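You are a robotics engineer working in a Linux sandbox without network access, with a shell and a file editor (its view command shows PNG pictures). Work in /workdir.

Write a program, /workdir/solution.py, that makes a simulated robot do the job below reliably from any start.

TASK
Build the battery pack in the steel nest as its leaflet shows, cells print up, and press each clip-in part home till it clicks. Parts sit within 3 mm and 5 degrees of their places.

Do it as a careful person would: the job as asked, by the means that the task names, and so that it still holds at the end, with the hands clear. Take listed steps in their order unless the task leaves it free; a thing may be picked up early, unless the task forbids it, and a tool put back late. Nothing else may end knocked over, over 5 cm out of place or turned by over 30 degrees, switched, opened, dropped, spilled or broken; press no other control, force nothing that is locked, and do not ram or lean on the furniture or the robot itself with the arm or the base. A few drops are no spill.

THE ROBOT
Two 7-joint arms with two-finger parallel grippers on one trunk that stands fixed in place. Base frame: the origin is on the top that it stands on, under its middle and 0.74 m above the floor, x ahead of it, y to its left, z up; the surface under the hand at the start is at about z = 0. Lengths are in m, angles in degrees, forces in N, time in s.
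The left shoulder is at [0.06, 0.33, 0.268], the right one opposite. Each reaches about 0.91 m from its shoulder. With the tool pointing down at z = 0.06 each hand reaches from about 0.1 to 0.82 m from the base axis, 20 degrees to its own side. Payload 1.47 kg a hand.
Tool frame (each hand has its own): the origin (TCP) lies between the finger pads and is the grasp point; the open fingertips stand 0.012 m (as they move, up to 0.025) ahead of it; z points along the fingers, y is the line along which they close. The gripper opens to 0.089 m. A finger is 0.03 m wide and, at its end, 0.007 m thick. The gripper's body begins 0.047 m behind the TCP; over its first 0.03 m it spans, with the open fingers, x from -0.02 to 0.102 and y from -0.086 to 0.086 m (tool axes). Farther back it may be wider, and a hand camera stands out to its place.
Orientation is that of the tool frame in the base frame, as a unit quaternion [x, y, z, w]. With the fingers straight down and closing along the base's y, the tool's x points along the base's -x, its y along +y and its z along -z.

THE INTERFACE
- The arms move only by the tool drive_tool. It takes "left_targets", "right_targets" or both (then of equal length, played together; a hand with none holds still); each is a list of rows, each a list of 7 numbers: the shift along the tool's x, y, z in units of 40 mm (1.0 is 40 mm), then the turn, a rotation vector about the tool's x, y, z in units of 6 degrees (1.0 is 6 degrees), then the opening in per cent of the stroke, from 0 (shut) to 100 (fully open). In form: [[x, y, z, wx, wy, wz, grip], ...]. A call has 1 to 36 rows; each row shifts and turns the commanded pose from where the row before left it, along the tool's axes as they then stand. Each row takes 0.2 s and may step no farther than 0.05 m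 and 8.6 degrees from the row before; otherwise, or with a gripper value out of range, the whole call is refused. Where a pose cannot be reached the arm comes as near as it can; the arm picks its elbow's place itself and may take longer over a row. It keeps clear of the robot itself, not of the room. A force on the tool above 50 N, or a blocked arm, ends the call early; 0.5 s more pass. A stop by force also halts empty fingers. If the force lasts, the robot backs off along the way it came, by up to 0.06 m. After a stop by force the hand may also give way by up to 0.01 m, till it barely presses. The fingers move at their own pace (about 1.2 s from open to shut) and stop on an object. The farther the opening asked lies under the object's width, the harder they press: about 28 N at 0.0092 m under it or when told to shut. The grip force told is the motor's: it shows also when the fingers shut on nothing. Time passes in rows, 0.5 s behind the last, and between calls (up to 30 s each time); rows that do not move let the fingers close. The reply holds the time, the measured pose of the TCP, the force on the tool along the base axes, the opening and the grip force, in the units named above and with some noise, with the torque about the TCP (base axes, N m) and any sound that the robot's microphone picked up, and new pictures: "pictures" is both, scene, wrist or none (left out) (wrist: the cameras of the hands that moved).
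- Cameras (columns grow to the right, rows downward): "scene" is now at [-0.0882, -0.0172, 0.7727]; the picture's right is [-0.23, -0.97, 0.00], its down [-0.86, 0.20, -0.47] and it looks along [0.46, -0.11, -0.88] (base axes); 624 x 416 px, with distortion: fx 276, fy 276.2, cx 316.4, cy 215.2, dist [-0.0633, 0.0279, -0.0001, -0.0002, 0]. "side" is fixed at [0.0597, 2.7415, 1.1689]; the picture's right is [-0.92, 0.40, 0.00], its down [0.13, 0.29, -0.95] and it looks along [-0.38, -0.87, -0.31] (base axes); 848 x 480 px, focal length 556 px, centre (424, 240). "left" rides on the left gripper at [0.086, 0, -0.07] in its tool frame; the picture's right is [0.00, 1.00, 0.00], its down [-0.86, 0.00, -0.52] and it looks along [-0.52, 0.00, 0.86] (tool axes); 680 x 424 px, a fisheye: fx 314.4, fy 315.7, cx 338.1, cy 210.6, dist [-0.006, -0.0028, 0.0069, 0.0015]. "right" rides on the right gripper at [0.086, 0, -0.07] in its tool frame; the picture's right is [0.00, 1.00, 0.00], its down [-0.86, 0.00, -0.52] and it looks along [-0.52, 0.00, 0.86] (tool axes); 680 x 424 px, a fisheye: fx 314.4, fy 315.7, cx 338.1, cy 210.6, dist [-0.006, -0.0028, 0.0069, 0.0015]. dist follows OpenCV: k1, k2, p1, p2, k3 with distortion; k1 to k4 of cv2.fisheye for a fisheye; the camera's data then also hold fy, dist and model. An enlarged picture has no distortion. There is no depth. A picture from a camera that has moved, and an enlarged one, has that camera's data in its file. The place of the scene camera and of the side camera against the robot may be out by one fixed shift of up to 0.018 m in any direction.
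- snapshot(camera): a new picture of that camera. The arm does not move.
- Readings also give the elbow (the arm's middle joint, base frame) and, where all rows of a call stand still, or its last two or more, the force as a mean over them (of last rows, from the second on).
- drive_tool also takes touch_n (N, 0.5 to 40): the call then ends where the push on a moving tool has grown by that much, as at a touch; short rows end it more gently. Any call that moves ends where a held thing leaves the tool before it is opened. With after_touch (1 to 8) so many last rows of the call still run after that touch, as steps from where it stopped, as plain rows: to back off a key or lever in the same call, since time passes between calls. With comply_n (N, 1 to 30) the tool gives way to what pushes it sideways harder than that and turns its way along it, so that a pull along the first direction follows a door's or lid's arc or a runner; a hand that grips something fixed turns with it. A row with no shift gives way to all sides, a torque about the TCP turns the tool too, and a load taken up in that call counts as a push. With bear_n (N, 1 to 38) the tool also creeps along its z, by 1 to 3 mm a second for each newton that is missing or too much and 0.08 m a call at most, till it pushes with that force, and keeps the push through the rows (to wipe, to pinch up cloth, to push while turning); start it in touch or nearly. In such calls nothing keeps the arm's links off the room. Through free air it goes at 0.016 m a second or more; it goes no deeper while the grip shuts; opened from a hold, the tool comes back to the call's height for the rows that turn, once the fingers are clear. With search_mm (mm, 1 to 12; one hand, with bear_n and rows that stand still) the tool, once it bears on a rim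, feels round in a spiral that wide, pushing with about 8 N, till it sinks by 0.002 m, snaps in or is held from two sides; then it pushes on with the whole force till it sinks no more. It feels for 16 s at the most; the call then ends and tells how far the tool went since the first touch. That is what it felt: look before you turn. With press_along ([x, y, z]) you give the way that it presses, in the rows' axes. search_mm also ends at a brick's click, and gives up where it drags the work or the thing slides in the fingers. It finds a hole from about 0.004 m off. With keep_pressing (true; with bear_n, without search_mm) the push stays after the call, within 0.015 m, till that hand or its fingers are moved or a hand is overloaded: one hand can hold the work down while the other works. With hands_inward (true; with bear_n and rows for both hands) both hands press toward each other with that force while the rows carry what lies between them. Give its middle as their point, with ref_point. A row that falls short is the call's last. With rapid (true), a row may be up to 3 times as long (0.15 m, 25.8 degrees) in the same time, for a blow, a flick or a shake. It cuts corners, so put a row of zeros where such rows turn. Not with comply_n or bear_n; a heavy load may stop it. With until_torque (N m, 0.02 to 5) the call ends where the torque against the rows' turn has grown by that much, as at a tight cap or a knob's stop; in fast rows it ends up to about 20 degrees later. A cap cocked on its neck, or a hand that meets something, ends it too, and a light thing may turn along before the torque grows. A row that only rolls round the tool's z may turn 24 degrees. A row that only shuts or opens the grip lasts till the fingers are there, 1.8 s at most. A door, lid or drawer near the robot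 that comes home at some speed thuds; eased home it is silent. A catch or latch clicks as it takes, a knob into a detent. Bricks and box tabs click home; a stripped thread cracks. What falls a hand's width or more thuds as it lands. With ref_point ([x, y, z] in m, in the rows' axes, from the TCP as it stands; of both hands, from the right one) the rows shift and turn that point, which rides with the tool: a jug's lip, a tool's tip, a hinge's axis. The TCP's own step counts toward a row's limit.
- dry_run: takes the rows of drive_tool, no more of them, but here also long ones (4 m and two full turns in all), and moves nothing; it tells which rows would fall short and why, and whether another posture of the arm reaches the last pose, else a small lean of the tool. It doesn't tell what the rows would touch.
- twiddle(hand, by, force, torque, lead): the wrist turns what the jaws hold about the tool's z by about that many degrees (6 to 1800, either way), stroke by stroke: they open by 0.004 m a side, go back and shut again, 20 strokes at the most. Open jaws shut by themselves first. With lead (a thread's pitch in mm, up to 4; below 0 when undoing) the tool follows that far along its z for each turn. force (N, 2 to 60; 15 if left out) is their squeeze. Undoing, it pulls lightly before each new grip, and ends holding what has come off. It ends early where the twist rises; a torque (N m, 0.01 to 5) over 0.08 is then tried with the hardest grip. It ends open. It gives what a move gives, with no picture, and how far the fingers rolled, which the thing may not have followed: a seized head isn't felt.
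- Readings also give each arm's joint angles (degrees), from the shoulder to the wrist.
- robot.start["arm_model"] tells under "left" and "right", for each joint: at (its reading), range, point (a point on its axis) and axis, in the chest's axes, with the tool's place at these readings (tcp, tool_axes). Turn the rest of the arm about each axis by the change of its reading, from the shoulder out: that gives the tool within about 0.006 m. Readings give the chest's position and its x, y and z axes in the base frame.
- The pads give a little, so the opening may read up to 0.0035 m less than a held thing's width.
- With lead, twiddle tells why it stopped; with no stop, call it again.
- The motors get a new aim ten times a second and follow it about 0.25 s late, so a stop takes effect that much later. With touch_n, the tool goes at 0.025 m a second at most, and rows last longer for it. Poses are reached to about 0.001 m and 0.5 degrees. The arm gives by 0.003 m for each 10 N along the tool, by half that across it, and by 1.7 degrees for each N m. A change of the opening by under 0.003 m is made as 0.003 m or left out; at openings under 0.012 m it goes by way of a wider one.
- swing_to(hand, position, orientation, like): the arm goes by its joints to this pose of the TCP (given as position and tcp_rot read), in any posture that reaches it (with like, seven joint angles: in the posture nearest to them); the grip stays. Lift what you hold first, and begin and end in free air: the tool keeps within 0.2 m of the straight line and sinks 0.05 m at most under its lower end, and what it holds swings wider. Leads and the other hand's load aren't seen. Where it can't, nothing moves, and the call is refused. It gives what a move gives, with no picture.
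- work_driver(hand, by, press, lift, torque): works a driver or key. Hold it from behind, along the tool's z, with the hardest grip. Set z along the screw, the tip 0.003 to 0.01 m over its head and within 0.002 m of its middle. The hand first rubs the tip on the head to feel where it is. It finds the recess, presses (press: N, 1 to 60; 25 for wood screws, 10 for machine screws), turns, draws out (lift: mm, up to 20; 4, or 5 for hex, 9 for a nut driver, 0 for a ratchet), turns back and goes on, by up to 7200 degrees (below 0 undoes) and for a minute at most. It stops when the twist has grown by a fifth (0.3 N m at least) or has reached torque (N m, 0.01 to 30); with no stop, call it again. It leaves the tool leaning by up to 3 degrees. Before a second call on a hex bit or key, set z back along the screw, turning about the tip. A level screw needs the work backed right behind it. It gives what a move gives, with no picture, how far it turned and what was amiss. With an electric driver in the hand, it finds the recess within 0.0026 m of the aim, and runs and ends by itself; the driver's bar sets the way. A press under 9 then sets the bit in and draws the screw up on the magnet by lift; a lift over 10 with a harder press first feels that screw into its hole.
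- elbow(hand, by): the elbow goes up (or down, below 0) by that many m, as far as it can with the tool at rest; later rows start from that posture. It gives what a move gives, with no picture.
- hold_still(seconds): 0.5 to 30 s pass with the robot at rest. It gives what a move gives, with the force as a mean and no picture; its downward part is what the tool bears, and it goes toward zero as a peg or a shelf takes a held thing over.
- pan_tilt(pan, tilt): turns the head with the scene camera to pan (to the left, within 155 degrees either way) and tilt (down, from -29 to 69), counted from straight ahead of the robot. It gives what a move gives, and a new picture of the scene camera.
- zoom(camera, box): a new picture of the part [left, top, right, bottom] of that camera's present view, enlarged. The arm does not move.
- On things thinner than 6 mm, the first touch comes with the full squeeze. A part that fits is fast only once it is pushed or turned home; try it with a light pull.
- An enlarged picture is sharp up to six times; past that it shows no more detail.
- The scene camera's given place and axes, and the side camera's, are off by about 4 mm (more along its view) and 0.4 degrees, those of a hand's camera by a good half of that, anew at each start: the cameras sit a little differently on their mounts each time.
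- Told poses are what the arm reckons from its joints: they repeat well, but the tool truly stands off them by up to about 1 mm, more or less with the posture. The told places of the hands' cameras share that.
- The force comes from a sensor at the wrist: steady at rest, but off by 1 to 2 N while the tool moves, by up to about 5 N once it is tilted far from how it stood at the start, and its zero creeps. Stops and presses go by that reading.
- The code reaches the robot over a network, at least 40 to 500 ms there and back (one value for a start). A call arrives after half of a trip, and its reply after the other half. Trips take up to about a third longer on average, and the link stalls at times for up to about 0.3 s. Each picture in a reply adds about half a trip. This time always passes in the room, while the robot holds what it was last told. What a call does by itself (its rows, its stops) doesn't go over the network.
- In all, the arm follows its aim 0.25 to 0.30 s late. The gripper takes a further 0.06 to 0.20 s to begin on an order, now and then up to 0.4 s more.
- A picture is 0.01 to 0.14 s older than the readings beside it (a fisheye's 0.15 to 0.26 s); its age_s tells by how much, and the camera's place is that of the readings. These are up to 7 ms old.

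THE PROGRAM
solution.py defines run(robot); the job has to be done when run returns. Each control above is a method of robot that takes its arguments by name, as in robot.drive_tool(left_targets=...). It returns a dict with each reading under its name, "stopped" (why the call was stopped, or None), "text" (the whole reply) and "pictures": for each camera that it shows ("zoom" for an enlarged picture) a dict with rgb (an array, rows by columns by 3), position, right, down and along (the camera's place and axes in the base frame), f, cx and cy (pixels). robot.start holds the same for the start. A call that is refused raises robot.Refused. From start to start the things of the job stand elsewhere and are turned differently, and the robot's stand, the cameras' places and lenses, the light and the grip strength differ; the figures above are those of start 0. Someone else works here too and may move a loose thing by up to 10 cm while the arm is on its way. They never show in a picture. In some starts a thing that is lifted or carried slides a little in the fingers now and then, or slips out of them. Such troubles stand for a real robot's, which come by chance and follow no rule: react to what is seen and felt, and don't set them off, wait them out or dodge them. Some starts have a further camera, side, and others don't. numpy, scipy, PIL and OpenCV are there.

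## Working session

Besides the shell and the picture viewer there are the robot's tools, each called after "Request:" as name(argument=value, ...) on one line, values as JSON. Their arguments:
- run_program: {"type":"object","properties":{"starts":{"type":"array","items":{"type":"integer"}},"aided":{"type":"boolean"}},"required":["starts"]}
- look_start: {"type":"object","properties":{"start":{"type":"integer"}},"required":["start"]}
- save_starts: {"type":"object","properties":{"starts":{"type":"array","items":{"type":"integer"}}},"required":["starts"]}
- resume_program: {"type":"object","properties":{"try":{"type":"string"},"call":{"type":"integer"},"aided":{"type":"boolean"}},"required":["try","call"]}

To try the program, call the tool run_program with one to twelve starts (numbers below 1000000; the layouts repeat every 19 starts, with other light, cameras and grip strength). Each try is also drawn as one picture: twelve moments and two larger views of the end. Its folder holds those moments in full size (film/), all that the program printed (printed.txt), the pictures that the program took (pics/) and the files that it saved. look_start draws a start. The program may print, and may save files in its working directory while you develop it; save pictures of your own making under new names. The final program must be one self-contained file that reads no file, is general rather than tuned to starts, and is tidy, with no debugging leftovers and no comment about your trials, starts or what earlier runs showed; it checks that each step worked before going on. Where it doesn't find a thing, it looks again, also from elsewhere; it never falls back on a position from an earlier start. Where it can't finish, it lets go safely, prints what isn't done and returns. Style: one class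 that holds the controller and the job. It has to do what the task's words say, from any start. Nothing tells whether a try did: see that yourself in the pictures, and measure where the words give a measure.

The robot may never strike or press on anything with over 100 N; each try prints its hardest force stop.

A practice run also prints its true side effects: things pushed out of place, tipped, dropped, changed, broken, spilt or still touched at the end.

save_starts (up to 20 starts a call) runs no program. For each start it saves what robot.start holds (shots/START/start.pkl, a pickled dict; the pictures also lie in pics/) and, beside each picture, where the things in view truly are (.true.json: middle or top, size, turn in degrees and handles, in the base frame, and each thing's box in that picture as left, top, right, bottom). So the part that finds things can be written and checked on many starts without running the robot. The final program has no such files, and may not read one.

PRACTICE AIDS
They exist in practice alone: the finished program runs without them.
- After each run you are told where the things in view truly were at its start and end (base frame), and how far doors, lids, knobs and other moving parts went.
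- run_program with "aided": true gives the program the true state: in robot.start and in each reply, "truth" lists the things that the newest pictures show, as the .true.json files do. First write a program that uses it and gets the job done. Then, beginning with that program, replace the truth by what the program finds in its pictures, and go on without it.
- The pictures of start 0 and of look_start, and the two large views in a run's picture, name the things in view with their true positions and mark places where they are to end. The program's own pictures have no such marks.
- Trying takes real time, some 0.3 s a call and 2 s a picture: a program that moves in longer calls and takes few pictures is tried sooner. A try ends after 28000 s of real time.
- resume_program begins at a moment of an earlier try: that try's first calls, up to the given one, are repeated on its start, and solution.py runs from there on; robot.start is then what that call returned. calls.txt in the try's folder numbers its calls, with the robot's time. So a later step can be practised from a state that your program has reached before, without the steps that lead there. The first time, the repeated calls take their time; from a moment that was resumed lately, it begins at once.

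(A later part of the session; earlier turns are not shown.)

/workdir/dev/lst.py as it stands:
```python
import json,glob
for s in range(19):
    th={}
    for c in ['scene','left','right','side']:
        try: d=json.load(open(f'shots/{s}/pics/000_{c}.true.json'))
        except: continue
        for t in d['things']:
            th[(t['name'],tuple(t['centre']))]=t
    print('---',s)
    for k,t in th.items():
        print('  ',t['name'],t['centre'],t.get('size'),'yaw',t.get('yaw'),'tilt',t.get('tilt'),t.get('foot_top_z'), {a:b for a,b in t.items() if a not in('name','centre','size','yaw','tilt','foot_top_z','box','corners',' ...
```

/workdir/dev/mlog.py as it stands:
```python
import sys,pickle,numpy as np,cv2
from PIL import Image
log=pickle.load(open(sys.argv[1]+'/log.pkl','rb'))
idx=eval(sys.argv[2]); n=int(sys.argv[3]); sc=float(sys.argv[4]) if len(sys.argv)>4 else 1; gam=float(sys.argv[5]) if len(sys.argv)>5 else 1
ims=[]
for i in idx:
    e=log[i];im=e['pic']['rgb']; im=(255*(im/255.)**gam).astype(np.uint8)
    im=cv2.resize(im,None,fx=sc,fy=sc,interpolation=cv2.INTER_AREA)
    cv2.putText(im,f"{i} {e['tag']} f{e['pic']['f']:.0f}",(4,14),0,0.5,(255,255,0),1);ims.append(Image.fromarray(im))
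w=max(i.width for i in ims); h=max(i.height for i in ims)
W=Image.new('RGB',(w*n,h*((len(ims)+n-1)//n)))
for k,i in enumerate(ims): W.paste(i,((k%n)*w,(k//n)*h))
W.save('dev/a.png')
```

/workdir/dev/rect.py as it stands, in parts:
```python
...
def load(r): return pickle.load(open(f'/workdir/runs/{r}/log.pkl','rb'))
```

```bash
cd /workdir; python3 dev/lst.py | grep -v -i -E "shirt|leaflet|die|anvil|tray" | cut -c1-130 | head -250
```

```text
--- 0
   pack chassis [0.26, 0.115, 0.023] [0.146, 0.054, 0.03] yaw -90.0 tilt 0 [0.008, 0.038] 
   pack cell [0.242, -0.384, 0.009] [0.082, 0.036, 0.01] yaw -169.0 tilt 14 [0.0, 0.019] 
   spacer pad [0.379, -0.159, 0.01] [0.076, 0.036, 0.004] yaw -165.0 tilt 0 [0.008, 0.012] 
   pack cell [0.299, -0.241, 0.013] [0.082, 0.036, 0.01] yaw -90.0 tilt 0 [0.008, 0.019] 
   protection board [0.447, -0.24, 0.021] [0.034, 0.041, 0.01] yaw -90.0 tilt 0 [0.016, 0.026] 
   tab bridge [0.127, -0.209, 0.005] [0.01, 0.028, 0.023] yaw 111.0 tilt 90 [0.0, 0.01] 
   terminal block [0.324, -0.327, 0.014] [0.012, 0.022, 0.033] yaw 154.0 tilt 90 [0.008, 0.02] 
   fuse [0.411, -0.355, 0.011] [0.005, 0.019, 0.018] yaw -96.0 tilt 90 [0.008, 0.013] 
   pack cover [0.437, 0.092, 0.023] [0.146, 0.054, 0.03] yaw 149.0 tilt 0 [0.008, 0.038] 
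   terminal cap [0.447, -0.315, 0.014] [0.018, 0.028, 0.011] yaw 17.0 tilt 0 [0.008, 0.019] 
   pack kit board [0.335, -0.08, 0.008] [0.56, 0.3, 0.016] yaw -90.0 tilt 0 [0.0, 0.016] 
   assembly nest [0.27, -0.08, 0.018] [0.176, 0.084, 0.02] yaw -90.0 tilt 0 [0.008, 0.028] 
--- 1
   pack chassis [0.217, 0.191, 0.023] [0.146, 0.054, 0.03] yaw -117.0 tilt 0 [0.008, 0.038] 
   pack cell [0.143, -0.141, 0.005] [0.082, 0.036, 0.01] yaw -84.0 tilt 0 [0.0, 0.011] 
   spacer pad [0.384, -0.214, 0.018] [0.076, 0.036, 0.004] yaw -84.0 tilt 0 [0.016, 0.02] 
   pack cell [0.299, -0.241, 0.013] [0.082, 0.036, 0.01] yaw -90.0 tilt 0 [0.008, 0.019] 
   protection board [0.447, -0.24, 0.021] [0.034, 0.041, 0.01] yaw -90.0 tilt 0 [0.016, 0.026] 
   tab bridge [0.245, -0.277, 0.013] [0.01, 0.028, 0.023] yaw -71.0 tilt 90 [0.008, 0.018] 
   terminal block [0.388, -0.368, 0.012] [0.012, 0.022, 0.033] yaw -90.0 tilt 75 [0.0, 0.023] 
   fuse [0.346, -0.305, 0.011] [0.005, 0.019, 0.018] yaw 43.0 tilt 90 [0.008, 0.013] 
   pack cover [0.451, 0.055, 0.023] [0.146, 0.054, 0.03] yaw 80.0 tilt 0 [0.008, 0.038] 
   terminal cap [0.5, -0.35, 0.01] [0.018, 0.028, 0.011] yaw 121.0 tilt 16 [0.0, 0.019] 
   pack kit board [0.335, -0.08, 0.008] [0.56, 0.3, 0.016] yaw -90.0 tilt 0 [0.0, 0.016] 
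   assembly nest [0.27, -0.08, 0.018] [0.176, 0.084, 0.02] yaw -90.0 tilt 0 [0.008, 0.028] 
--- 2
   pack chassis [0.239, 0.192, 0.023] [0.146, 0.054, 0.03] yaw 119.0 tilt 0 [0.008, 0.038] 
   pack cell [0.111, -0.16, 0.005] [0.082, 0.036, 0.01] yaw 85.0 tilt 0 [0.0, 0.011] 
   spacer pad [0.452, -0.081, 0.01] [0.076, 0.036, 0.004] yaw 10.0 tilt 0 [0.008, 0.012] 
   pack cell [0.299, -0.241, 0.013] [0.082, 0.036, 0.01] yaw -90.0 tilt 0 [0.008, 0.019] 
   protection board [0.447, -0.24, 0.021] [0.034, 0.041, 0.01] yaw -90.0 tilt 0 [0.016, 0.026] 
   tab bridge [0.246, -0.348, 0.013] [0.01, 0.028, 0.023] yaw -129.0 tilt 90 [0.008, 0.018] 
   terminal block [0.48, -0.329, 0.014] [0.012, 0.022, 0.033] yaw -4.0 tilt 90 [0.008, 0.02] 
   fuse [0.203, -0.11, 0.011] [0.005, 0.019, 0.018] yaw 167.0 tilt 90 [0.008, 0.013] 
   pack cover [0.451, 0.104, 0.023] [0.146, 0.054, 0.03] yaw -90.0 tilt 0 [0.008, 0.038] 
   terminal cap [0.44, -0.33, 0.014] [0.018, 0.028, 0.011] yaw -90.0 tilt 0 [0.008, 0.019] 
   pack kit board [0.335, -0.08, 0.008] [0.56, 0.3, 0.016] yaw -90.0 tilt 0 [0.0, 0.016] 
   assembly nest [0.27, -0.08, 0.018] [0.176, 0.084, 0.02] yaw -90.0 tilt 0 [0.008, 0.028] 
   stop bar [0.293, 0.4, 0.096] [0.136, 0.022, 0.014] yaw -90.0 tilt 0 [0.089, 0.103] 
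--- 3
   pack chassis [0.191, 0.074, 0.023] [0.146, 0.054, 0.03] yaw 165.0 tilt 0 [0.008, 0.038] 
   pack cell [0.112, -0.194, 0.005] [0.082, 0.036, 0.01] yaw -110.0 tilt 0 [0.0, 0.011] 
   spacer pad [0.353, -0.285, 0.015] [0.076, 0.036, 0.004] yaw 58.0 tilt 8 [0.008, 0.022] 
   pack cell [0.299, -0.291, 0.013] [0.082, 0.036, 0.01] yaw -90.0 tilt 0 [0.008, 0.019] 
   protection board [0.447, -0.29, 0.021] [0.034, 0.041, 0.01] yaw -90.0 tilt 0 [0.016, 0.026] 
   tab bridge [0.232, -0.301, 0.013] [0.01, 0.028, 0.023] yaw -174.0 tilt 90 [0.008, 0.018] 
   terminal block [0.453, -0.36, 0.014] [0.012, 0.022, 0.033] yaw -162.0 tilt 90 [0.008, 0.02] 
   fuse [0.191, -0.162, 0.011] [0.005, 0.019, 0.018] yaw -159.0 tilt 90 [0.008, 0.013] 
   pack cover [0.442, -0.153, 0.023] [0.146, 0.054, 0.03] yaw 148.0 tilt 0 [0.008, 0.038] 
   terminal cap [0.409, -0.396, 0.014] [0.018, 0.028, 0.011] yaw -174.0 tilt 0 [0.008, 0.019] 
   pack kit board [0.335, -0.13, 0.008] [0.56, 0.3, 0.016] yaw -90.0 tilt 0 [0.0, 0.016] 
   assembly nest [0.27, -0.13, 0.018] [0.176, 0.084, 0.02] yaw -90.0 tilt 0 [0.008, 0.028] 
--- 4
   pack chassis [0.175, 0.112, 0.022] [0.146, 0.054, 0.03] yaw -45.0 tilt 6 [0.0, 0.044] 
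   pack cell [0.159, -0.115, 0.01] [0.082, 0.036, 0.01] yaw 160.0 tilt 7 [-0.001, 0.021] 
   spacer pad [0.448, -0.074, 0.01] [0.076, 0.036, 0.004] yaw -79.0 tilt 0 [0.008, 0.012] 
   pack cell [0.299, -0.241, 0.013] [0.082, 0.036, 0.01] yaw -90.0 tilt 0 [0.008, 0.019] 
   protection board [0.447, -0.24, 0.021] [0.034, 0.041, 0.01] yaw -90.0 tilt 0 [0.016, 0.026] 
   tab bridge [0.224, -0.244, 0.013] [0.01, 0.028, 0.023] yaw -141.0 tilt 90 [0.008, 0.018] 
   terminal block [0.367, -0.33, 0.025] [0.012, 0.022, 0.033] yaw -90.0 tilt 0 [0.008, 0.041] 
   fuse [0.496, -0.322, 0.003] [0.005, 0.019, 0.018] yaw 86.0 tilt 90 [0.0, 0.005] 
   pack cover [0.382, 0.068, 0.023] [0.146, 0.054, 0.03] yaw 165.0 tilt 0 [0.008, 0.038] 
   terminal cap [0.419, -0.337, 0.014] [0.018, 0.028, 0.011] yaw 25.0 tilt 0 [0.008, 0.019] 
   pack kit board [0.335, -0.08, 0.008] [0.56, 0.3, 0.016] yaw -90.0 tilt 0 [0.0, 0.016] 
   assembly nest [0.27, -0.08, 0.018] [0.176, 0.084, 0.02] yaw -90.0 tilt 0 [0.008, 0.028] 
   stop bar [0.293, 0.4, 0.096] [0.136, 0.022, 0.014] yaw -90.0 tilt 0 [0.089, 0.103] 
--- 5
   pack chassis [0.207, -0.088, 0.023] [0.146, 0.054, 0.03] yaw 46.0 tilt 0 [0.008, 0.038] 
   pack cell [0.171, -0.458, 0.011] [0.082, 0.036, 0.01] yaw -168.0 tilt 9 [-0.001, 0.023] 
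   spacer pad [0.404, -0.217, 0.01] [0.076, 0.036, 0.004] yaw 93.0 tilt 0 [0.008, 0.012] 
   pack cell [0.299, -0.441, 0.013] [0.082, 0.036, 0.01] yaw -90.0 tilt 0 [0.008, 0.019] 
   protection board [0.447, -0.44, 0.021] [0.034, 0.041, 0.01] yaw -90.0 tilt 0 [0.016, 0.026] 
   tab bridge [0.073, -0.489, 0.005] [0.01, 0.028, 0.023] yaw 173.0 tilt 90 [0.0, 0.01] 
   terminal block [0.371, -0.565, 0.012] [0.012, 0.022, 0.033] yaw -90.0 tilt 74 [0.0, 0.025] 
   fuse [0.304, -0.547, 0.011] [0.005, 0.019, 0.018] yaw -96.0 tilt 90 [0.008, 0.013] 
   pack cover [0.385, -0.071, 0.023] [0.146, 0.054, 0.03] yaw -23.0 tilt 0 [0.008, 0.038] 
   terminal cap [0.496, -0.526, 0.01] [0.018, 0.028, 0.011] yaw 152.0 tilt 26 [0.0, 0.021] 
   stop bar [0.293, 0.2, 0.096] [0.136, 0.022, 0.014] yaw -90.0 tilt 0 [0.089, 0.103] 
--- 6
   pack chassis [0.164, 0.087, 0.023] [0.146, 0.054, 0.03] yaw 77.0 tilt 0 [0.008, 0.038] 
   pack cell [0.165, -0.26, 0.013] [0.082, 0.036, 0.01] yaw -15.0 tilt 0 [0.008, 0.019] 
   spacer pad [0.38, -0.221, 0.01] [0.076, 0.036, 0.004] yaw 89.0 tilt 0 [0.008, 0.012] 
   pack cell [0.296, -0.426, 0.01] [0.082, 0.036, 0.01] yaw -170.0 tilt 12 [0.0, 0.02] 
   protection board [0.397, -0.29, 0.021] [0.034, 0.041, 0.01] yaw -90.0 tilt 0 [0.016, 0.026] 
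   tab bridge [0.14, -0.392, 0.013] [0.01, 0.028, 0.023] yaw 168.0 tilt 90 [0.008, 0.018] 
   terminal block [0.379, -0.421, 0.011] [0.012, 0.022, 0.033] yaw -90.0 tilt 75 [0.0, 0.022] 
   fuse [0.278, -0.371, 0.011] [0.005, 0.019, 0.018] yaw -142.0 tilt 90 [0.008, 0.013] 
   pack cover [0.332, -0.017, 0.023] [0.146, 0.054, 0.03] yaw -91.0 tilt 0 [0.008, 0.038] 
   terminal cap [0.426, -0.417, 0.011] [0.018, 0.028, 0.011] yaw -40.0 tilt 21 [0.0, 0.022] 
   pack kit board [0.285, -0.13, 0.008] [0.56, 0.3, 0.016] yaw -90.0 tilt 0 [0.0, 0.016] 
   assembly nest [0.22, -0.13, 0.018] [0.176, 0.084, 0.02] yaw -90.0 tilt 0 [0.008, 0.028] 
--- 7
   pack chassis [0.2, 0.113, 0.023] [0.146, 0.054, 0.03] yaw -113.0 tilt 0 [0.008, 0.038] 
   pack cell [0.136, -0.211, 0.005] [0.082, 0.036, 0.01] yaw 169.0 tilt 0 [0.0, 0.011] 
   spacer pad [0.365, -0.196, 0.016] [0.076, 0.036, 0.004] yaw -53.0 tilt 8 [0.008, 0.024] 
   pack cell [0.299, -0.241, 0.013] [0.082, 0.036, 0.01] yaw -90.0 tilt 0 [0.008, 0.019] 
   protection board [0.447, -0.24, 0.021] [0.034, 0.041, 0.01] yaw -90.0 tilt 0 [0.016, 0.026] 
   tab bridge [0.195, -0.313, 0.013] [0.01, 0.028, 0.023] yaw 178.0 tilt 90 [0.008, 0.018] 
   terminal block [0.462, -0.367, 0.012] [0.012, 0.022, 0.033] yaw -90.0 tilt 100 [0.0, 0.024] 
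   fuse [0.319, -0.336, 0.011] [0.005, 0.019, 0.018] yaw 68.0 tilt 90 [0.008, 0.013] 
   pack cover [0.45, 0.033, 0.023] [0.146, 0.054, 0.03] yaw -72.0 tilt 0 [0.008, 0.038] 
   terminal cap [0.494, -0.319, 0.01] [0.018, 0.028, 0.011] yaw -152.0 tilt 21 [0.0, 0.021] 
   pack kit board [0.335, -0.08, 0.008] [0.56, 0.3, 0.016] yaw -90.0 tilt 0 [0.0, 0.016] 
   assembly nest [0.27, -0.08, 0.018] [0.176, 0.084, 0.02] yaw -90.0 tilt 0 [0.008, 0.028] 
--- 8
   pack chassis [0.279, 0.216, 0.022] [0.146, 0.054, 0.03] yaw 118.0 tilt 5 [0.0, 0.043] 
   pack cell [0.02, -0.196, 0.005] [0.082, 0.036, 0.01] yaw -86.0 tilt 0 [0.0, 0.011] 
   spacer pad [0.403, -0.12, 0.01] [0.076, 0.036, 0.004] yaw 152.0 tilt 0 [0.008, 0.012] 
   pack cell [0.299, -0.241, 0.013] [0.082, 0.036, 0.01] yaw -90.0 tilt 0 [0.008, 0.019] 
   protection board [0.447, -0.24, 0.021] [0.034, 0.041, 0.01] yaw -90.0 tilt 0 [0.016, 0.026] 
   tab bridge [0.094, -0.121, 0.005] [0.01, 0.028, 0.023] yaw 172.0 tilt 90 [0.0, 0.01] 
   terminal block [0.331, -0.349, 0.014] [0.012, 0.022, 0.033] yaw -134.0 tilt 90 [0.008, 0.02] 
   fuse [0.385, -0.359, 0.011] [0.005, 0.019, 0.018] yaw -105.0 tilt 90 [0.008, 0.013] 
   pack cover [0.419, 0.088, 0.023] [0.146, 0.054, 0.03] yaw -114.0 tilt 0 [0.008, 0.038] 
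   terminal cap [0.427, -0.308, 0.014] [0.018, 0.028, 0.011] yaw -54.0 tilt 0 [0.008, 0.019] 
   pack kit board [0.335, -0.08, 0.008] [0.56, 0.3, 0.016] yaw -90.0 tilt 0 [0.0, 0.016] 
   assembly nest [0.27, -0.08, 0.018] [0.176, 0.084, 0.02] yaw -90.0 tilt 0 [0.008, 0.028] 
   stop bar [0.293, 0.4, 0.096] [0.136, 0.022, 0.014] yaw -90.0 tilt 0 [0.089, 0.103] 
--- 9
   pack chassis [0.26, -0.136, 0.023] [0.146, 0.054, 0.03] yaw -74.0 tilt 0 [0.008, 0.038] 
   pack cell [0.046, -0.575, 0.005] [0.082, 0.036, 0.01] yaw -12.0 tilt 0 [0.0, 0.011] 
   spacer pad [0.362, -0.578, 0.016] [0.076, 0.036, 0.004] yaw 1.0 tilt 18 [0.008, 0.023] 
   pack cell [0.299, -0.541, 0.013] [0.082, 0.036, 0.01] yaw -90.0 tilt 0 [0.008, 0.019] 
   protection board [0.447, -0.54, 0.021] [0.034, 0.041, 0.01] yaw -90.0 tilt 0 [0.016, 0.026] 
   tab bridge [0.031, -0.445, 0.005] [0.01, 0.028, 0.023] yaw -16.0 tilt 90 [0.0, 0.01] 
   terminal block [0.394, -0.674, 0.006] [0.012, 0.022, 0.033] yaw 171.0 tilt 90 [0.0, 0.012] 
   fuse [0.338, -0.651, 0.011] [0.005, 0.019, 0.018] yaw 6.0 tilt 90 [0.008, 0.013] 
   pack cover [0.443, -0.365, 0.023] [0.146, 0.054, 0.03] yaw -120.0 tilt 0 [0.008, 0.038] 
   terminal cap [0.473, -0.691, 0.006] [0.018, 0.028, 0.011] yaw -84.0 tilt 180 [0.0, 0.011] 
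   stop bar [0.293, 0.1, 0.096] [0.136, 0.022, 0.014] yaw -90.0 tilt 0 [0.089, 0.103] 
   knurled nut [0.242, 0.1, 0.055] [0.026, 0.026, 0.014] yaw -90.0 tilt 0 [0.048, 0.062] 
--- 10
   pack chassis [0.384, 0.18, 0.023] [0.146, 0.054, 0.03] yaw -170.0 tilt 0 [0.008, 0.038] 
   pack cell [0.048, -0.168, 0.005] [0.082, 0.036, 0.01] yaw 33.0 tilt 0 [0.0, 0.011] 
   spacer pad [0.46, -0.107, 0.01] [0.076, 0.036, 0.004] yaw 63.0 tilt 0 [0.008, 0.012] 
   pack cell [0.299, -0.241, 0.013] [0.082, 0.036, 0.01] yaw -90.0 tilt 0 [0.008, 0.019] 
   protection board [0.447, -0.24, 0.021] [0.034, 0.041, 0.01] yaw -90.0 tilt 0 [0.016, 0.026] 
   tab bridge [0.168, -0.186, 0.005] [0.01, 0.028, 0.023] yaw -85.0 tilt 90 [0.0, 0.01] 
   terminal block [0.422, -0.369, 0.01] [0.012, 0.022, 0.033] yaw -90.0 tilt 90 [0.0, 0.02] 
   fuse [0.173, -0.068, 0.003] [0.005, 0.019, 0.018] yaw 167.0 tilt 90 [0.0, 0.005] 
   pack cover [0.415, 0.031, 0.023] [0.146, 0.054, 0.03] yaw -55.0 tilt 0 [0.008, 0.038] 
   terminal cap [0.484, -0.309, 0.014] [0.018, 0.028, 0.011] yaw -173.0 tilt 0 [0.008, 0.019] 
   pack kit board [0.335, -0.08, 0.008] [0.56, 0.3, 0.016] yaw -90.0 tilt 0 [0.0, 0.016] 
   assembly nest [0.27, -0.08, 0.018] [0.176, 0.084, 0.02] yaw -90.0 tilt 0 [0.008, 0.028] 
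   stop bar [0.293, 0.4, 0.096] [0.136, 0.022, 0.014] yaw -90.0 tilt 0 [0.089, 0.103] 
--- 11
   pack chassis [0.175, 0.036, 0.022] [0.146, 0.054, 0.03] yaw 12.0 tilt 5 [0.0, 0.044] 
   pack cell [0.213, -0.339, 0.013] [0.082, 0.036, 0.01] yaw 85.0 tilt 0 [0.008, 0.019] 
   spacer pad [0.416, -0.087, 0.01] [0.076, 0.036, 0.004] yaw -168.0 tilt 0 [0.008, 0.012] 
   pack cell [0.301, -0.276, 0.013] [0.082, 0.036, 0.01] yaw 40.0 tilt 0 [0.008, 0.019] 
   protection board [0.447, -0.29, 0.021] [0.034, 0.041, 0.01] yaw -90.0 tilt 0 [0.016, 0.026] 
   tab bridge [0.129, -0.225, 0.005] [0.01, 0.028, 0.023] yaw 174.0 tilt 90 [0.0, 0.01] 
   terminal block [0.367, -0.38, 0.025] [0.012, 0.022, 0.033] yaw -90.0 tilt 0 [0.008, 0.041] 
   fuse [0.493, -0.391, 0.007] [0.005, 0.019, 0.018] yaw -25.0 tilt 92 [0.0, 0.014] 
   pack cover [0.369, 0.094, 0.023] [0.146, 0.054, 0.03] yaw 83.0 tilt 0 [0.008, 0.038] 
   terminal cap [0.457, -0.416, 0.011] [0.018, 0.028, 0.011] yaw 34.0 tilt 22 [0.0, 0.023] 
   pack kit board [0.335, -0.13, 0.008] [0.56, 0.3, 0.016] yaw -90.0 tilt 0 [0.0, 0.016] 
   assembly nest [0.27, -0.13, 0.018] [0.176, 0.084, 0.02] yaw -90.0 tilt 0 [0.008, 0.028] 
--- 12
   pack chassis [0.233, 0.085, 0.023] [0.146, 0.054, 0.03] yaw -4.0 tilt 0 [0.008, 0.038] 
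   pack cell [0.149, -0.25, 0.009] [0.082, 0.036, 0.01] yaw 138.0 tilt 6 [0.0, 0.019] 
   spacer pad [0.457, -0.054, 0.01] [0.076, 0.036, 0.004] yaw -7.0 tilt 0 [0.008, 0.012] 
   pack cell [0.299, -0.241, 0.013] [0.082, 0.036, 0.01] yaw -90.0 tilt 0 [0.008, 0.019] 
   protection board [0.447, -0.24, 0.021] [0.034, 0.041, 0.01] yaw -90.0 tilt 0 [0.016, 0.026] 
   tab bridge [0.172, -0.368, 0.009] [0.01, 0.028, 0.023] yaw -109.0 tilt 67 [0.0, 0.018] 
   terminal block [0.304, -0.368, 0.011] [0.012, 0.022, 0.033] yaw -90.0 tilt 112 [-0.001, 0.023] 
   fuse [0.383, -0.352, 0.011] [0.005, 0.019, 0.018] yaw -30.0 tilt 90 [0.008, 0.013] 
   pack cover [0.413, 0.105, 0.023] [0.146, 0.054, 0.03] yaw -13.0 tilt 0 [0.008, 0.038] 
   terminal cap [0.496, -0.357, 0.01] [0.018, 0.028, 0.011] yaw -134.0 tilt 18 [0.0, 0.021] 
   pack kit board [0.335, -0.08, 0.008] [0.56, 0.3, 0.016] yaw -90.0 tilt 0 [0.0, 0.016] 
   assembly nest [0.27, -0.08, 0.018] [0.176, 0.084, 0.02] yaw -90.0 tilt 0 [0.008, 0.028] 
   stop bar [0.293, 0.4, 0.096] [0.136, 0.022, 0.014] yaw -90.0 tilt 0 [0.089, 0.103] 
--- 13
   pack chassis [0.253, 0.069, 0.023] [0.146, 0.054, 0.03] yaw -166.0 tilt 0 [0.008, 0.038] 
   pack cell [0.174, -0.157, 0.011] [0.082, 0.036, 0.01] yaw 126.0 tilt 10 [-0.001, 0.023] 
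   spacer pad [0.414, -0.059, 0.01] [0.076, 0.036, 0.004] yaw 52.0 tilt 0 [0.008, 0.012] 
   pack cell [0.299, -0.241, 0.013] [0.082, 0.036, 0.01] yaw -90.0 tilt 0 [0.008, 0.019] 
   protection board [0.447, -0.24, 0.021] [0.034, 0.041, 0.01] yaw -90.0 tilt 0 [0.016, 0.026] 
   tab bridge [0.264, -0.329, 0.013] [0.01, 0.028, 0.023] yaw 77.0 tilt 90 [0.008, 0.018] 
   terminal block [0.325, -0.356, 0.014] [0.012, 0.022, 0.033] yaw -101.0 tilt 90 [0.008, 0.02] 
   fuse [0.394, -0.366, 0.008] [0.005, 0.019, 0.018] yaw -95.0 tilt 103 [0.0, 0.016] 
   pack cover [0.426, 0.143, 0.023] [0.146, 0.054, 0.03] yaw 78.0 tilt 0 [0.008, 0.038] 
   terminal cap [0.466, -0.349, 0.014] [0.018, 0.028, 0.011] yaw -73.0 tilt 0 [0.008, 0.019] 
   pack kit board [0.335, -0.08, 0.008] [0.56, 0.3, 0.016] yaw -90.0 tilt 0 [0.0, 0.016] 
   assembly nest [0.27, -0.08, 0.018] [0.176, 0.084, 0.02] yaw -90.0 tilt 0 [0.008, 0.028] 
--- 14
   pack chassis [0.263, 0.209, 0.022] [0.146, 0.054, 0.03] yaw 52.0 tilt 6 [0.0, 0.044] 
   pack cell [0.185, -0.233, 0.013] [0.082, 0.036, 0.01] yaw 37.0 tilt 11 [0.0, 0.027] 
   spacer pad [0.395, -0.143, 0.01] [0.076, 0.036, 0.004] yaw 78.0 tilt 0 [0.008, 0.012] 
   pack cell [0.299, -0.241, 0.013] [0.082, 0.036, 0.01] yaw -90.0 tilt 0 [0.008, 0.019] 
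   protection board [0.447, -0.24, 0.021] [0.034, 0.041, 0.01] yaw -90.0 tilt 0 [0.016, 0.026] 
   tab bridge [0.199, -0.401, 0.005] [0.01, 0.028, 0.023] yaw 153.0 tilt 90 [0.0, 0.01] 
   terminal block [0.328, -0.332, 0.014] [0.012, 0.022, 0.033] yaw -156.0 tilt 90 [0.008, 0.02] 
   fuse [0.351, -0.365, 0.007] [0.005, 0.019, 0.018] yaw -90.0 tilt 71 [-0.002, 0.017] 
   pack cover [0.405, 0.009, 0.023] [0.146, 0.054, 0.03] yaw 62.0 tilt 0 [0.008, 0.038] 
   terminal cap [0.475, -0.342, 0.014] [0.018, 0.028, 0.011] yaw 21.0 tilt 0 [0.008, 0.019] 
   pack kit board [0.335, -0.08, 0.008] [0.56, 0.3, 0.016] yaw -90.0 tilt 0 [0.0, 0.016] 
   assembly nest [0.27, -0.08, 0.018] [0.176, 0.084, 0.02] yaw -90.0 tilt 0 [0.008, 0.028] 
   stop bar [0.293, 0.4, 0.096] [0.136, 0.022, 0.014] yaw -90.0 tilt 0 [0.089, 0.103] 
--- 15
   pack chassis [0.233, -0.012, 0.023] [0.146, 0.054, 0.03] yaw -108.0 tilt 0 [0.008, 0.038] 
   pack cell [0.151, -0.473, 0.01] [0.082, 0.036, 0.01] yaw -146.0 tilt 6 [-0.001, 0.02] 
   spacer pad [0.376, -0.352, 0.01] [0.076, 0.036, 0.004] yaw -179.0 tilt 0 [0.008, 0.012] 
   pack cell [0.299, -0.441, 0.013] [0.082, 0.036, 0.01] yaw -90.0 tilt 0 [0.008, 0.019] 
   protection board [0.447, -0.44, 0.021] [0.034, 0.041, 0.01] yaw -90.0 tilt 0 [0.016, 0.026] 
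   tab bridge [0.099, -0.583, 0.005] [0.01, 0.028, 0.023] yaw -107.0 tilt 90 [0.0, 0.01] 
   terminal block [0.426, -0.515, 0.014] [0.012, 0.022, 0.033] yaw 163.0 tilt 90 [0.008, 0.02] 
   fuse [0.301, -0.511, 0.011] [0.005, 0.019, 0.018] yaw -138.0 tilt 90 [0.008, 0.013] 
   pack cover [0.428, -0.194, 0.023] [0.146, 0.054, 0.03] yaw -115.0 tilt 0 [0.008, 0.038] 
   terminal cap [0.301, -0.554, 0.014] [0.018, 0.028, 0.011] yaw -85.0 tilt 0 [0.008, 0.019] 
   stop bar [0.293, 0.2, 0.096] [0.136, 0.022, 0.014] yaw -90.0 tilt 0 [0.089, 0.103] 
--- 16
   pack chassis [0.246, 0.18, 0.023] [0.146, 0.054, 0.03] yaw 47.0 tilt 0 [0.008, 0.038] 
   pack cell [0.16, -0.122, 0.01] [0.082, 0.036, 0.01] yaw -148.0 tilt 7 [-0.001, 0.021] 
   spacer pad [0.37, -0.209, 0.018] [0.076, 0.036, 0.004] yaw 83.0 tilt 12 [0.008, 0.028] 
   pack cell [0.299, -0.241, 0.013] [0.082, 0.036, 0.01] yaw -90.0 tilt 0 [0.008, 0.019] 
   protection board [0.447, -0.24, 0.021] [0.034, 0.041, 0.01] yaw -90.0 tilt 0 [0.016, 0.026] 
   tab bridge [0.259, -0.33, 0.013] [0.01, 0.028, 0.023] yaw -135.0 tilt 90 [0.008, 0.018] 
   terminal block [0.367, -0.33, 0.025] [0.012, 0.022, 0.033] yaw -90.0 tilt 0 [0.008, 0.041] 
   fuse [0.429, -0.307, 0.011] [0.005, 0.019, 0.018] yaw 84.0 tilt 90 [0.008, 0.013] 
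   pack cover [0.456, -0.034, 0.023] [0.146, 0.054, 0.03] yaw -114.0 tilt 0 [0.008, 0.038] 
   terminal cap [0.422, -0.355, 0.014] [0.018, 0.028, 0.011] yaw -25.0 tilt 0 [0.008, 0.019] 
   pack kit board [0.335, -0.08, 0.008] [0.56, 0.3, 0.016] yaw -90.0 tilt 0 [0.0, 0.016] 
   assembly nest [0.27, -0.08, 0.018] [0.176, 0.084, 0.02] yaw -90.0 tilt 0 [0.008, 0.028] 
--- 17
   pack chassis [0.177, -0.005, 0.022] [0.146, 0.054, 0.03] yaw 33.0 tilt 6 [0.0, 0.045] 
   pack cell [0.108, -0.468, 0.005] [0.082, 0.036, 0.01] yaw -131.0 tilt 0 [0.0, 0.011] 
   spacer pad [0.433, -0.265, 0.01] [0.076, 0.036, 0.004] yaw 46.0 tilt 0 [0.008, 0.012] 
   pack cell [0.299, -0.341, 0.013] [0.082, 0.036, 0.01] yaw -90.0 tilt 0 [0.008, 0.019] 
   protection board [0.447, -0.34, 0.021] [0.034, 0.041, 0.01] yaw -90.0 tilt 0 [0.016, 0.026] 
   tab bridge [0.062, -0.221, 0.005] [0.01, 0.028, 0.023] yaw 30.0 tilt 90 [0.0, 0.01] 
   terminal block [0.313, -0.406, 0.014] [0.012, 0.022, 0.033] yaw -156.0 tilt 90 [0.008, 0.02] 
   fuse [0.399, -0.463, 0.009] [0.005, 0.019, 0.018] yaw -90.0 tilt 88 [0.0, 0.017] 
   pack cover [0.34, 0.025, 0.023] [0.146, 0.054, 0.03] yaw -90.0 tilt 0 [0.008, 0.038] 
   terminal cap [0.34, -0.469, 0.011] [0.018, 0.028, 0.011] yaw -117.0 tilt 30 [0.0, 0.021] 
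--- 18
   pack chassis [0.293, -0.074, 0.023] [0.146, 0.054, 0.03] yaw 9.0 tilt 0 [0.008, 0.038] 
   pack cell [0.197, -0.455, 0.013] [0.082, 0.036, 0.01] yaw -57.0 tilt 0 [0.008, 0.019] 
   spacer pad [0.431, -0.149, 0.01] [0.076, 0.036, 0.004] yaw 161.0 tilt 0 [0.008, 0.012] 
   pack cell [0.299, -0.441, 0.013] [0.082, 0.036, 0.01] yaw -90.0 tilt 0 [0.008, 0.019] 
   protection board [0.447, -0.44, 0.021] [0.034, 0.041, 0.01] yaw -90.0 tilt 0 [0.016, 0.026] 
   tab bridge [0.062, -0.479, 0.005] [0.01, 0.028, 0.023] yaw 96.0 tilt 90 [0.0, 0.01] 
   terminal block [0.179, -0.304, 0.011] [0.012, 0.022, 0.033] yaw -179.0 tilt 90 [0.0, 0.022] 
   fuse [0.326, -0.56, 0.011] [0.005, 0.019, 0.018] yaw -109.0 tilt 90 [0.008, 0.013] 
   pack cover [0.404, -0.31, 0.023] [0.146, 0.054, 0.03] yaw 49.0 tilt 0 [0.008, 0.038] 
   terminal cap [0.418, -0.556, 0.014] [0.018, 0.028, 0.011] yaw -44.0 tilt 0 [0.008, 0.019] 
   stop bar [0.293, 0.2, 0.096] [0.136, 0.022, 0.014] yaw -90.0 tilt 0 [0.089, 0.103] 
```

View /workdir/start0/pics/000_scene.png

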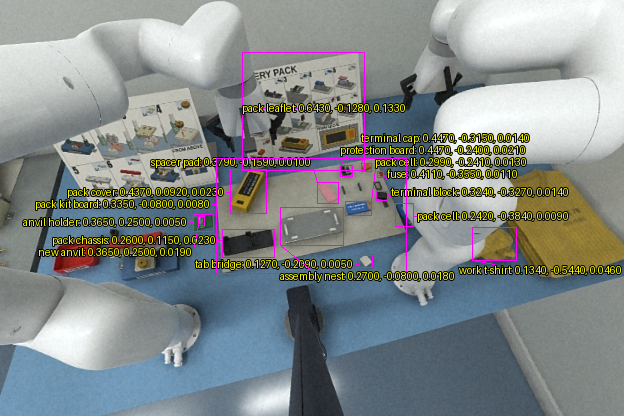

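```bash
cd /workdir; python3 dev/mlog.py runs/005_start1 "range(0,24)" 6 0.42 0.8; python3 -c "
import pickle,numpy as np
s=pickle.load(open('shots/0/start.pkl','rb'))
print(s.keys()); print(s['arm_model'])
"
```

```text
dict_keys(['stopped', 'text', 'clock', 'left_position', 'left_tcp_rot', 'left_wrist_force', 'left_torque', 'left_opening', 'left_grasp_force', 'left_joint angles', 'left_elbow', 'right_position', 'right_tcp_rot', 'right_wrist_force', 'right_torque', 'right_opening', 'right_grasp_force', 'right_joint angles', 'right_elbow', 'chest position', 'chest axes', 'head pan, tilt', 'pictures', 'arm_model'])
{'left': {'at': [32.52, -6.71, 8.96, 115.09, 1.1, 71.51, -138.94], 'range': [[-175.0, 175.0], [-116.0, 118.0], [-175.0, 175.0], [-3.0, 181.0], [-175.0, 175.0], [-95.0, 178.0], [-175.0, 175.0]], 'point': [[0.06, 0.33, 0.0], [0.06, 0.33, 0.0], [0.0311, 0.3484, 0.291], [0.0702, 0.3138, 0.2971], [0.3326, 0.0831, 0.2621], [0.3326, 0.0831, 0.2621], [0.3899, 0.0332, 0.1652]], 'axis': [[0.0, 0.0, -1.0], [0.5376, 0.8432, 0.0], [0.0985, -0.0628, -0.9932], [0.6615, 0.7497, 0.0182], [-0.7151, 0.6232, 0.3166], [0.657, 0.7539, 0.0001], [-0.0004, 0.0003, 1.0]], 'slides': [False, False, False, False, False, False, False], 'tcp': [0.39, 0.0331, 0.0154], 'tool_axes': [[-1.0, 0.0003, -0.0004], [0.0003, 1.0, -0.0003], [0.0004, -0.0003, -1.0]]}, 'right': {'at': [-73.31, -18.77, 51.17, 123.61, 15.6, 69.21, 150.66], 'range': [[-175.0, 175.0], [-116.0, 118.0], [-175.0, 175.0], [-3.0, 181.0], [-175.0, 175.0], [-95.0, 178.0], [-175.0, 175.0]], 'point': [[0.06, -0.33, 0.0], [0.06, -0.33, 0.0], [0.0329, -0.2397, 0.2775], [0.0811, -0.2578, 0.288], [0.3934, -0.4095, 0.2359], [0.3934, -0.4095, 0.2359], [0.4596, -0.4467, 0.1388]], 'axis': [[0.0, 0.0, 1.0], [0.9579, 0.2872, 0.0], [-0.0924, 0.3082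, 0.9468], [0.3887, 0.8866, -0.2507], [0.8146, -0.4578, -0.3561], [0.4902, 0.8716, 0.0007], [-0.0007, 0.0012, -1.0]], 'slides': [False, False, False, False, False, False, False], 'tcp': [0.4595, -0.4465, -0.011], 'tool_axes': [[-1.0, 0.0002, 0.0007], [0.0002, 1.0, 0.0012], [-0.0007, 0.0012, -1.0]]}}
```

View /workdir/dev/a.png

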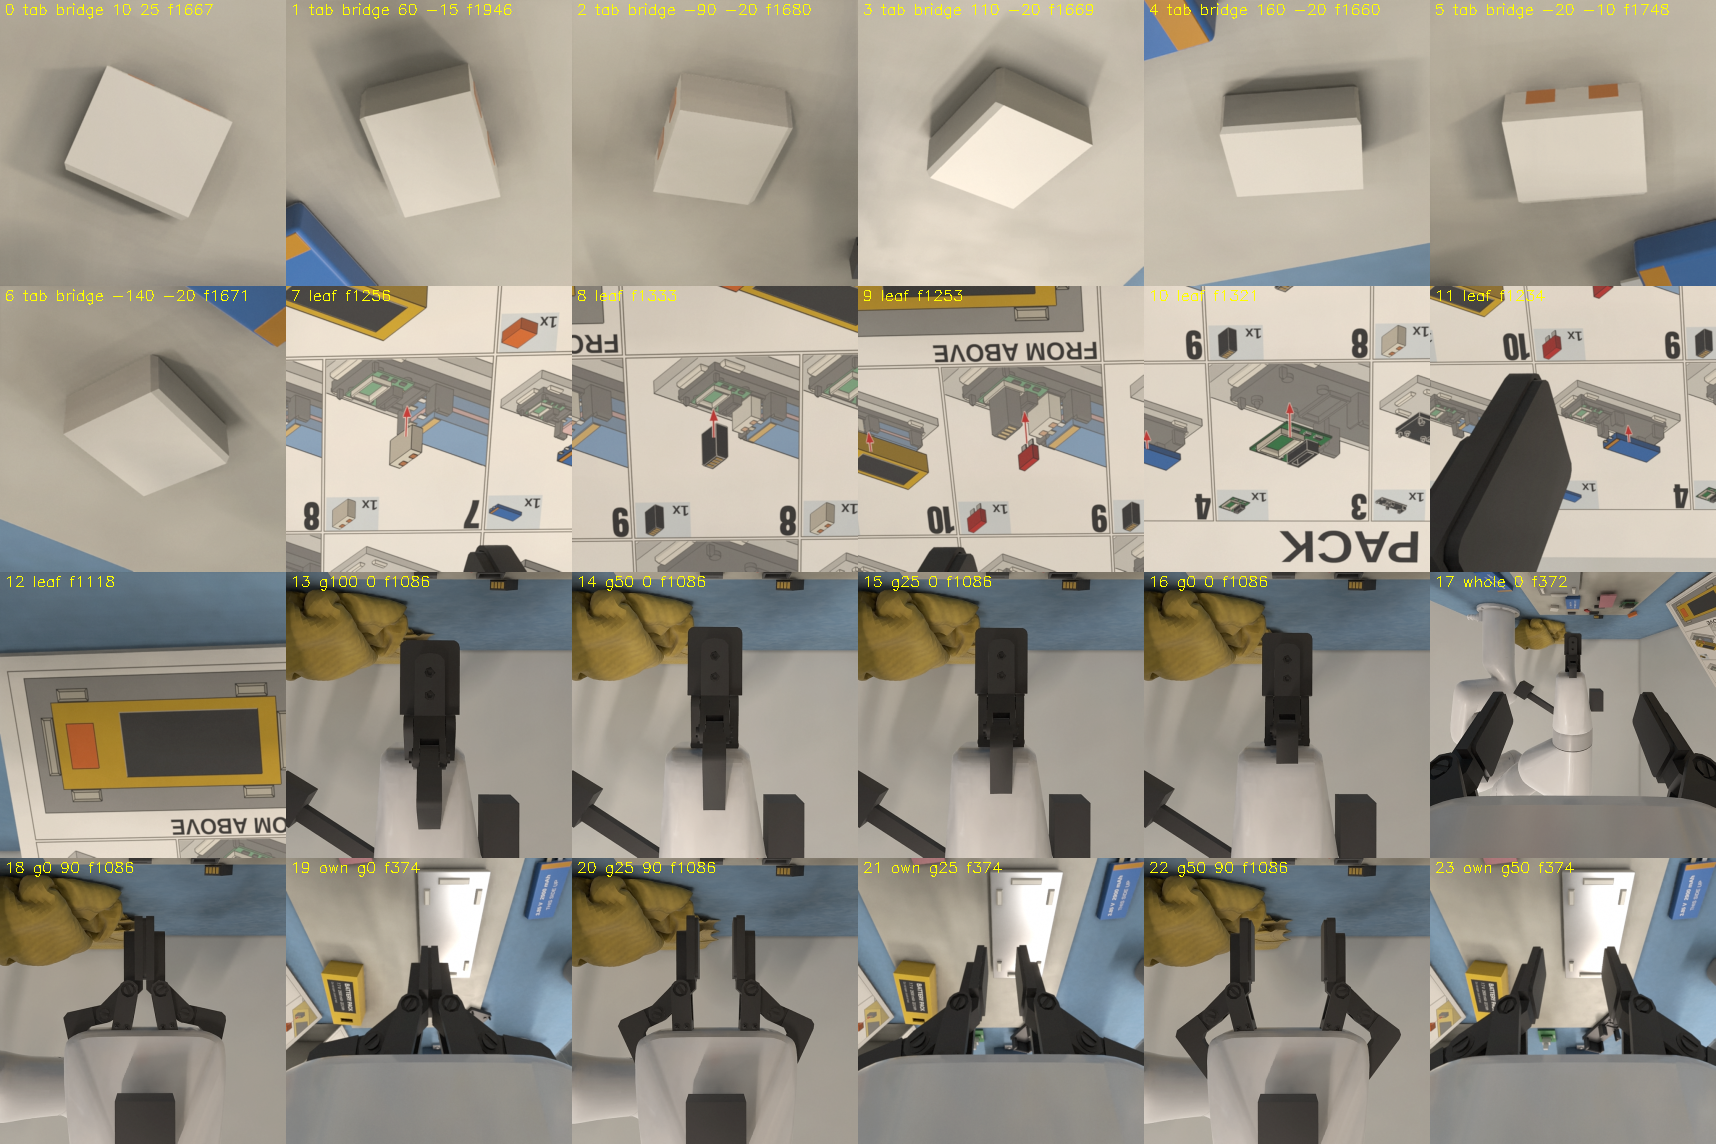

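```bash
cd /workdir; sed -n '/^def run/,$p' solution.py; cut -c1-200 runs/006_start0/printed.txt | head -60; python3 -c "
import pickle,numpy as np,json
s=pickle.load(open('shots/0/start.pkl','rb'))
print(s['right_joint angles'],s['right_position'],s['right_tcp_rot'])
print(s['text'][:1500])
d=json.load(open('shots/0/pics/000_scene.true.json'))
print([t for t in d['things'] if t['name'] in('fuse',)])
print([(t['name'],t['centre'],t.get('size')) for t in d['things']][12:])
"
```

```text
def run(robot):
    b=B(robot);h='right'
    b.go('left',pose([0.3,0.35,0.3],DOWN))
    T=pose([0.4,-0.04,0.08],rz(90)@DOWN)
    U=T.copy();U[2,3]=0.2;b.go(h,U)
    def err(T):
        A=b.T(h);return np.round((A[:3,3]-T[:3,3])*1000,1),np.round(Rot.from_matrix(A[:3,:3]@T[:3,:3].T).as_rotvec(degrees=True),2)
    b.move(h,T,25);print('first',err(T))
    for i in range(2):
        b.take(robot.drive_tool(right_targets=[[0,0,0,0,0,0,25]]));print('zero',err(T))
    for i in range(3):
        b.move(h,T);print('corr',err(T))
    for d in ([0.02,0,0],[0,0.02,0],[0,0,-0.02],[-0.0005,0,0],[0,0.0005,0],[0,-0.0003,0],[0,0,-0.005]):
        T[:3,3]+=d;b.move(h,T);e=err(T);b.move(h,T);e2=err(T);b.move(h,T);print(d,e,e2,err(T),b.last['clock'])
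    T[2,3]=0.045;b.move(h,T,0)
    T[2,3]=0.02;r=b.move(h,T,step=0.002,touch_n=2);print(r['text'][:420],r['stopped'])
    for n in (10,38):
        r=b.take(robot.drive_tool(right_targets=[[0,0,0,0,0,0,0]]*10,bear_n=n));print('bear',n,r['text'][:10],r['right_position'],r['right_wrist_force'],r['stopped'],r['clock']); print([l for l in r['text'].split('\n') if ':' not in l[:22]])
    r=b.take(robot.hold_still(seconds=1));print('still',r['right_position'],r['right_wrist_force'])
    for i in range(4):
        r=b.take(robot.drive_tool(right_targets=[[0,0,0.05,0,0,0,0]]*2));print('plain',r['right_position'],r['right_wrist_force'],r['stopped'])
    r=b.take(robot.drive_tool(right_targets=[[0,0,-0.5,0,0,0,0]]*4));print('up',r['right_position'],r['right_wrist_force'],r['stopped'])
    for rows in ([[0,0,-1,0,0,0,0]],[[0,0,-1,0,0,0,0],[0,0,0,0,0,-40,0]],[[0,0,-1,0,0,0,0],[0,0,0,0,0,40,0]],[[5,8,0,0,0,0,0]],[[5,-8,0,0,0,0,0],[0,0,1,0,0,0,0]],[[-7,-6,0,0,0,0,0]]):
        r=robot.dry_run(right_targets=rows);print({k:v for k,v in r.items() if k not in('truth',)})
first (array([-0.2, -0.9,  0.1]), array([-0.32,  0.  ,  0.  ]))
zero (array([-0.1, -0.8,  0.2]), array([-0.32,  0.  ,  0.  ]))
zero (array([-0.1, -0.8,  0.2]), array([-0.32,  0.  ,  0.  ]))
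corr (array([0.4, 0.3, 0.2]), array([ 0.24, -0.08,  0.  ]))
corr (array([0.3, 0.2, 0.1]), array([ 0.24, -0.08,  0.  ]))
corr (array([-0.9, -0.6,  0.1]), array([-0.32,  0.  ,  0.  ]))
[0.02, 0, 0] (array([ 0.2,  0.3, -0.5]), array([0.24, 0.41, 0.  ])) (array([-0.2,  0.3, -0.2]), array([-0.  , -0.16,  0.16])) (array([-0.2,  0.3, -0.2]), array([-0.  , -0.16,  0.16])) 20.2
[0, 0.02, 0] (array([ 0.6, -0.2,  0.5]), array([ 0.  ,  0.32, -0.4 ])) (array([0.1, 0.3, 0.4]), array([-0.  , -0.16,  0.16])) (array([-0.2, -1. , -0.9]), array([-0.  , -0.16,  0.16])) 23.2
[0, 0, -0.02] (array([0.2, 1.1, 1.2]), array([-0.32,  0.32, -0.32])) (array([-0.8, -0.4, -0.3]), array([-0.  , -0.16,  0.16])) (array([ 0.4, -0.7, -0.1]), array([-0.  , -0.16,  0.16])) 26.3
[-0.0005, 0, 0] (array([ 0.1,  0.3, -0.3]), array([ 0.08,  0.24, -0.32])) (array([-0.2,  0.4, -0.4]), array([-0.  , -0.16,  0.08])) (array([-0. , -0.6, -0.3]), array([0.08, 0.24, 0.16])) 29.4
[0, 0.0005, 0] (array([-0. ,  0.1,  1.1]), array([ 0.08, -0.24, -0.49])) (array([-0. ,  0.4, -0.2]), array([ 0.08, -0.24,  0.16])) (array([0.3, 0.6, 0. ]), array([-0.32,  0.32,  0.16])) 32.4
[0, -0.0003, 0] (array([-0.4, -0.7, -0.3]), array([0.08, 0.24, 0.16])) (array([ 0.1,  0. , -0.1]), array([ 0.16, -0.32,  0.08])) (array([ 0.4, -0.2,  0.5]), array([ 0.08, -0.24, -0.4 ])) 35.3
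[0, 0, -0.005] (array([-0. ,  0.4,  0.4]), array([-0.32,  0.32,  0.16])) (array([-0.4, -0.5, -0.9]), array([0.16, 0.16, 0.08])) (array([-0.1,  0.8,  0.1]), array([ 0.16, -0.32,  0.08])) 38.4
clock: 42.3
left_position: [0.3, 0.3502, 0.2997]
left_tcp_rot: [0.003, 1.0, 0.001, 0.0]
left_wrist_force: [-0.1, 0.1, -0.2]
left_torque: [-0.02, -0.02, 0.01]
left_opening: 0.0888
left_grasp_force: 0.1
left_joint angles: [-8.4, -48.2, 2.4, 143.7, 1.7, 84.5, 172.8]
left_elbow: [-0.1209, 0.3011, 0.502]
right_position: [0.4197, -0.0198, 0.0322]
right_tcp_rot: [-0.706, 0.708, -0.001, -0.003]
right_wrist_force: [0.0, -0.2, stopped in row 9 (right hand): the force on the tool changed by as much as was asked; the commanded pose now lies on the row's line, as far along as the tool got
bear 10 clock: 45. [0.42, -0.0198, 0.0321] [-3.5, -3.1, 9.4] None 45.1
["right joints allow a turn about the tool's z of: [80.0, -350.0]"]
bear 38 clock: 47. [0.4201, -0.0198, 0.032] [-15.0, -13.2, 38.3] None 47.9
["right joints allow a turn about the tool's z of: [90.0, -350.0]"]
still [0.4201, -0.0198, 0.032] [-15.0, -13.2, 38.2]
plain [0.4201, -0.0196, 0.0322] [-1.1, -1.4, 2.8] stopped in row 2 (right hand): the force on the tool passed its limit at 53 N (the readings are from after the stop); the commanded pose is now the me
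plain [0.4201, -0.0196, 0.0321] [-3.4, -3.4, 9.5] None
plain [0.4201, -0.0196, 0.032] [-6.9, -6.5, 18.3] None
plain [0.4201, -0.0196, 0.032] [-10.5, -9.5, 27.3] None
up [0.4203, -0.0197, 0.1] [0.2, -0.5, 0.0] None
{'stopped': None, 'text': 'every row is in reach', 'every row is in reach': '', 'pictures': {}}
{'stopped': None, 'text': 'every row is in reach', 'every row is in reach': '', 'pictures': {}}
{'stopped': None, 'text': "right hand would fall short: row 2 (row 2: the arm would meet the robot's body; short by 0.0 m and 151.0 degrees; another posture of the arm reaches the last pose)", 'right 
{'stopped': None, 'text': "right hand would fall short: row 1 (row 1: the arm would meet the robot's body; short by 0.068 m and 0.0 degrees; no clear posture reaches the last pose from here; it does w
{'stopped': None, 'text': 'every row is in reach', 'every row is in reach': '', 'pictures': {}}
{'stopped': None, 'text': 'right hand would fall short: row 1 (row 1: the arm is stretched; short by 0.124 m and 0.0 degrees; no clear posture reaches the last pose from here)', 'right hand would fall
[-73.3, -18.8, 51.2, 123.6, 15.6, 69.2, 150.7] [0.4596, -0.4464, 0.257] [0.0, 1.0, 0.001, 0.0]
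clock: 0.0
left_position: [0.3899, 0.0333, 0.2833]
left_tcp_rot: [0.0, 1.0, 0.0, 0.0]
left_wrist_force: [-0.1, 0.0, -0.1]
left_torque: [0.0, -0.01, 0.0]
left_opening: 0.0888
left_grasp_force: 0.2
left_joint angles: [32.5, -6.7, 9.0, 115.1, 1.1, 71.5, -138.9]
left_elbow: [0.0699, 0.314, 0.565]
right_position: [0.4596, -0.4464, 0.257]
right_tcp_rot: [0.0, 1.0, 0.001, 0.0]
right_wrist_force: [-0.1, -0.1, -0.1]
right_torque: [0.01, -0.01, 0.0]
right_opening: 0.0888
right_grasp_force: 0.0
right_joint angles: [-73.3, -18.8, 51.2, 123.6, 15.6, 69.2, 150.7]
right_elbow: [0.0808, -0.2581, 0.556]
chest position: [0.0, -0.0001, 0.2681]
chest axes: [[1.0, 0.0004, 0.0], [-0.0004, 1.0, 0.0], [0.0, 0.0, 1.0]]
head pan, tilt: [-13.4, 61.7]
[{'name': 'fuse', 'centre': [0.411, -0.355, 0.011], 'size': [0.005, 0.019, 0.018], 'yaw': -96.0, 'tilt': 90, 'foot_top_z': [0.008, 0.013], 'box': [377, 171, 383, 177]}]
[('new anvil', [0.365, 0.25, 0.019], [0.014, 0.02, 0.028]), ('anvil holder', [0.365, 0.25, 0.005], [0.06, 0.044, 0.01]), ('pack leaflet', [0.643, -0.128, 0.133], [0.42, 0.193, 0.265]), ('work t-shirt', [0.134, -0.544, 0.046], None)]
```

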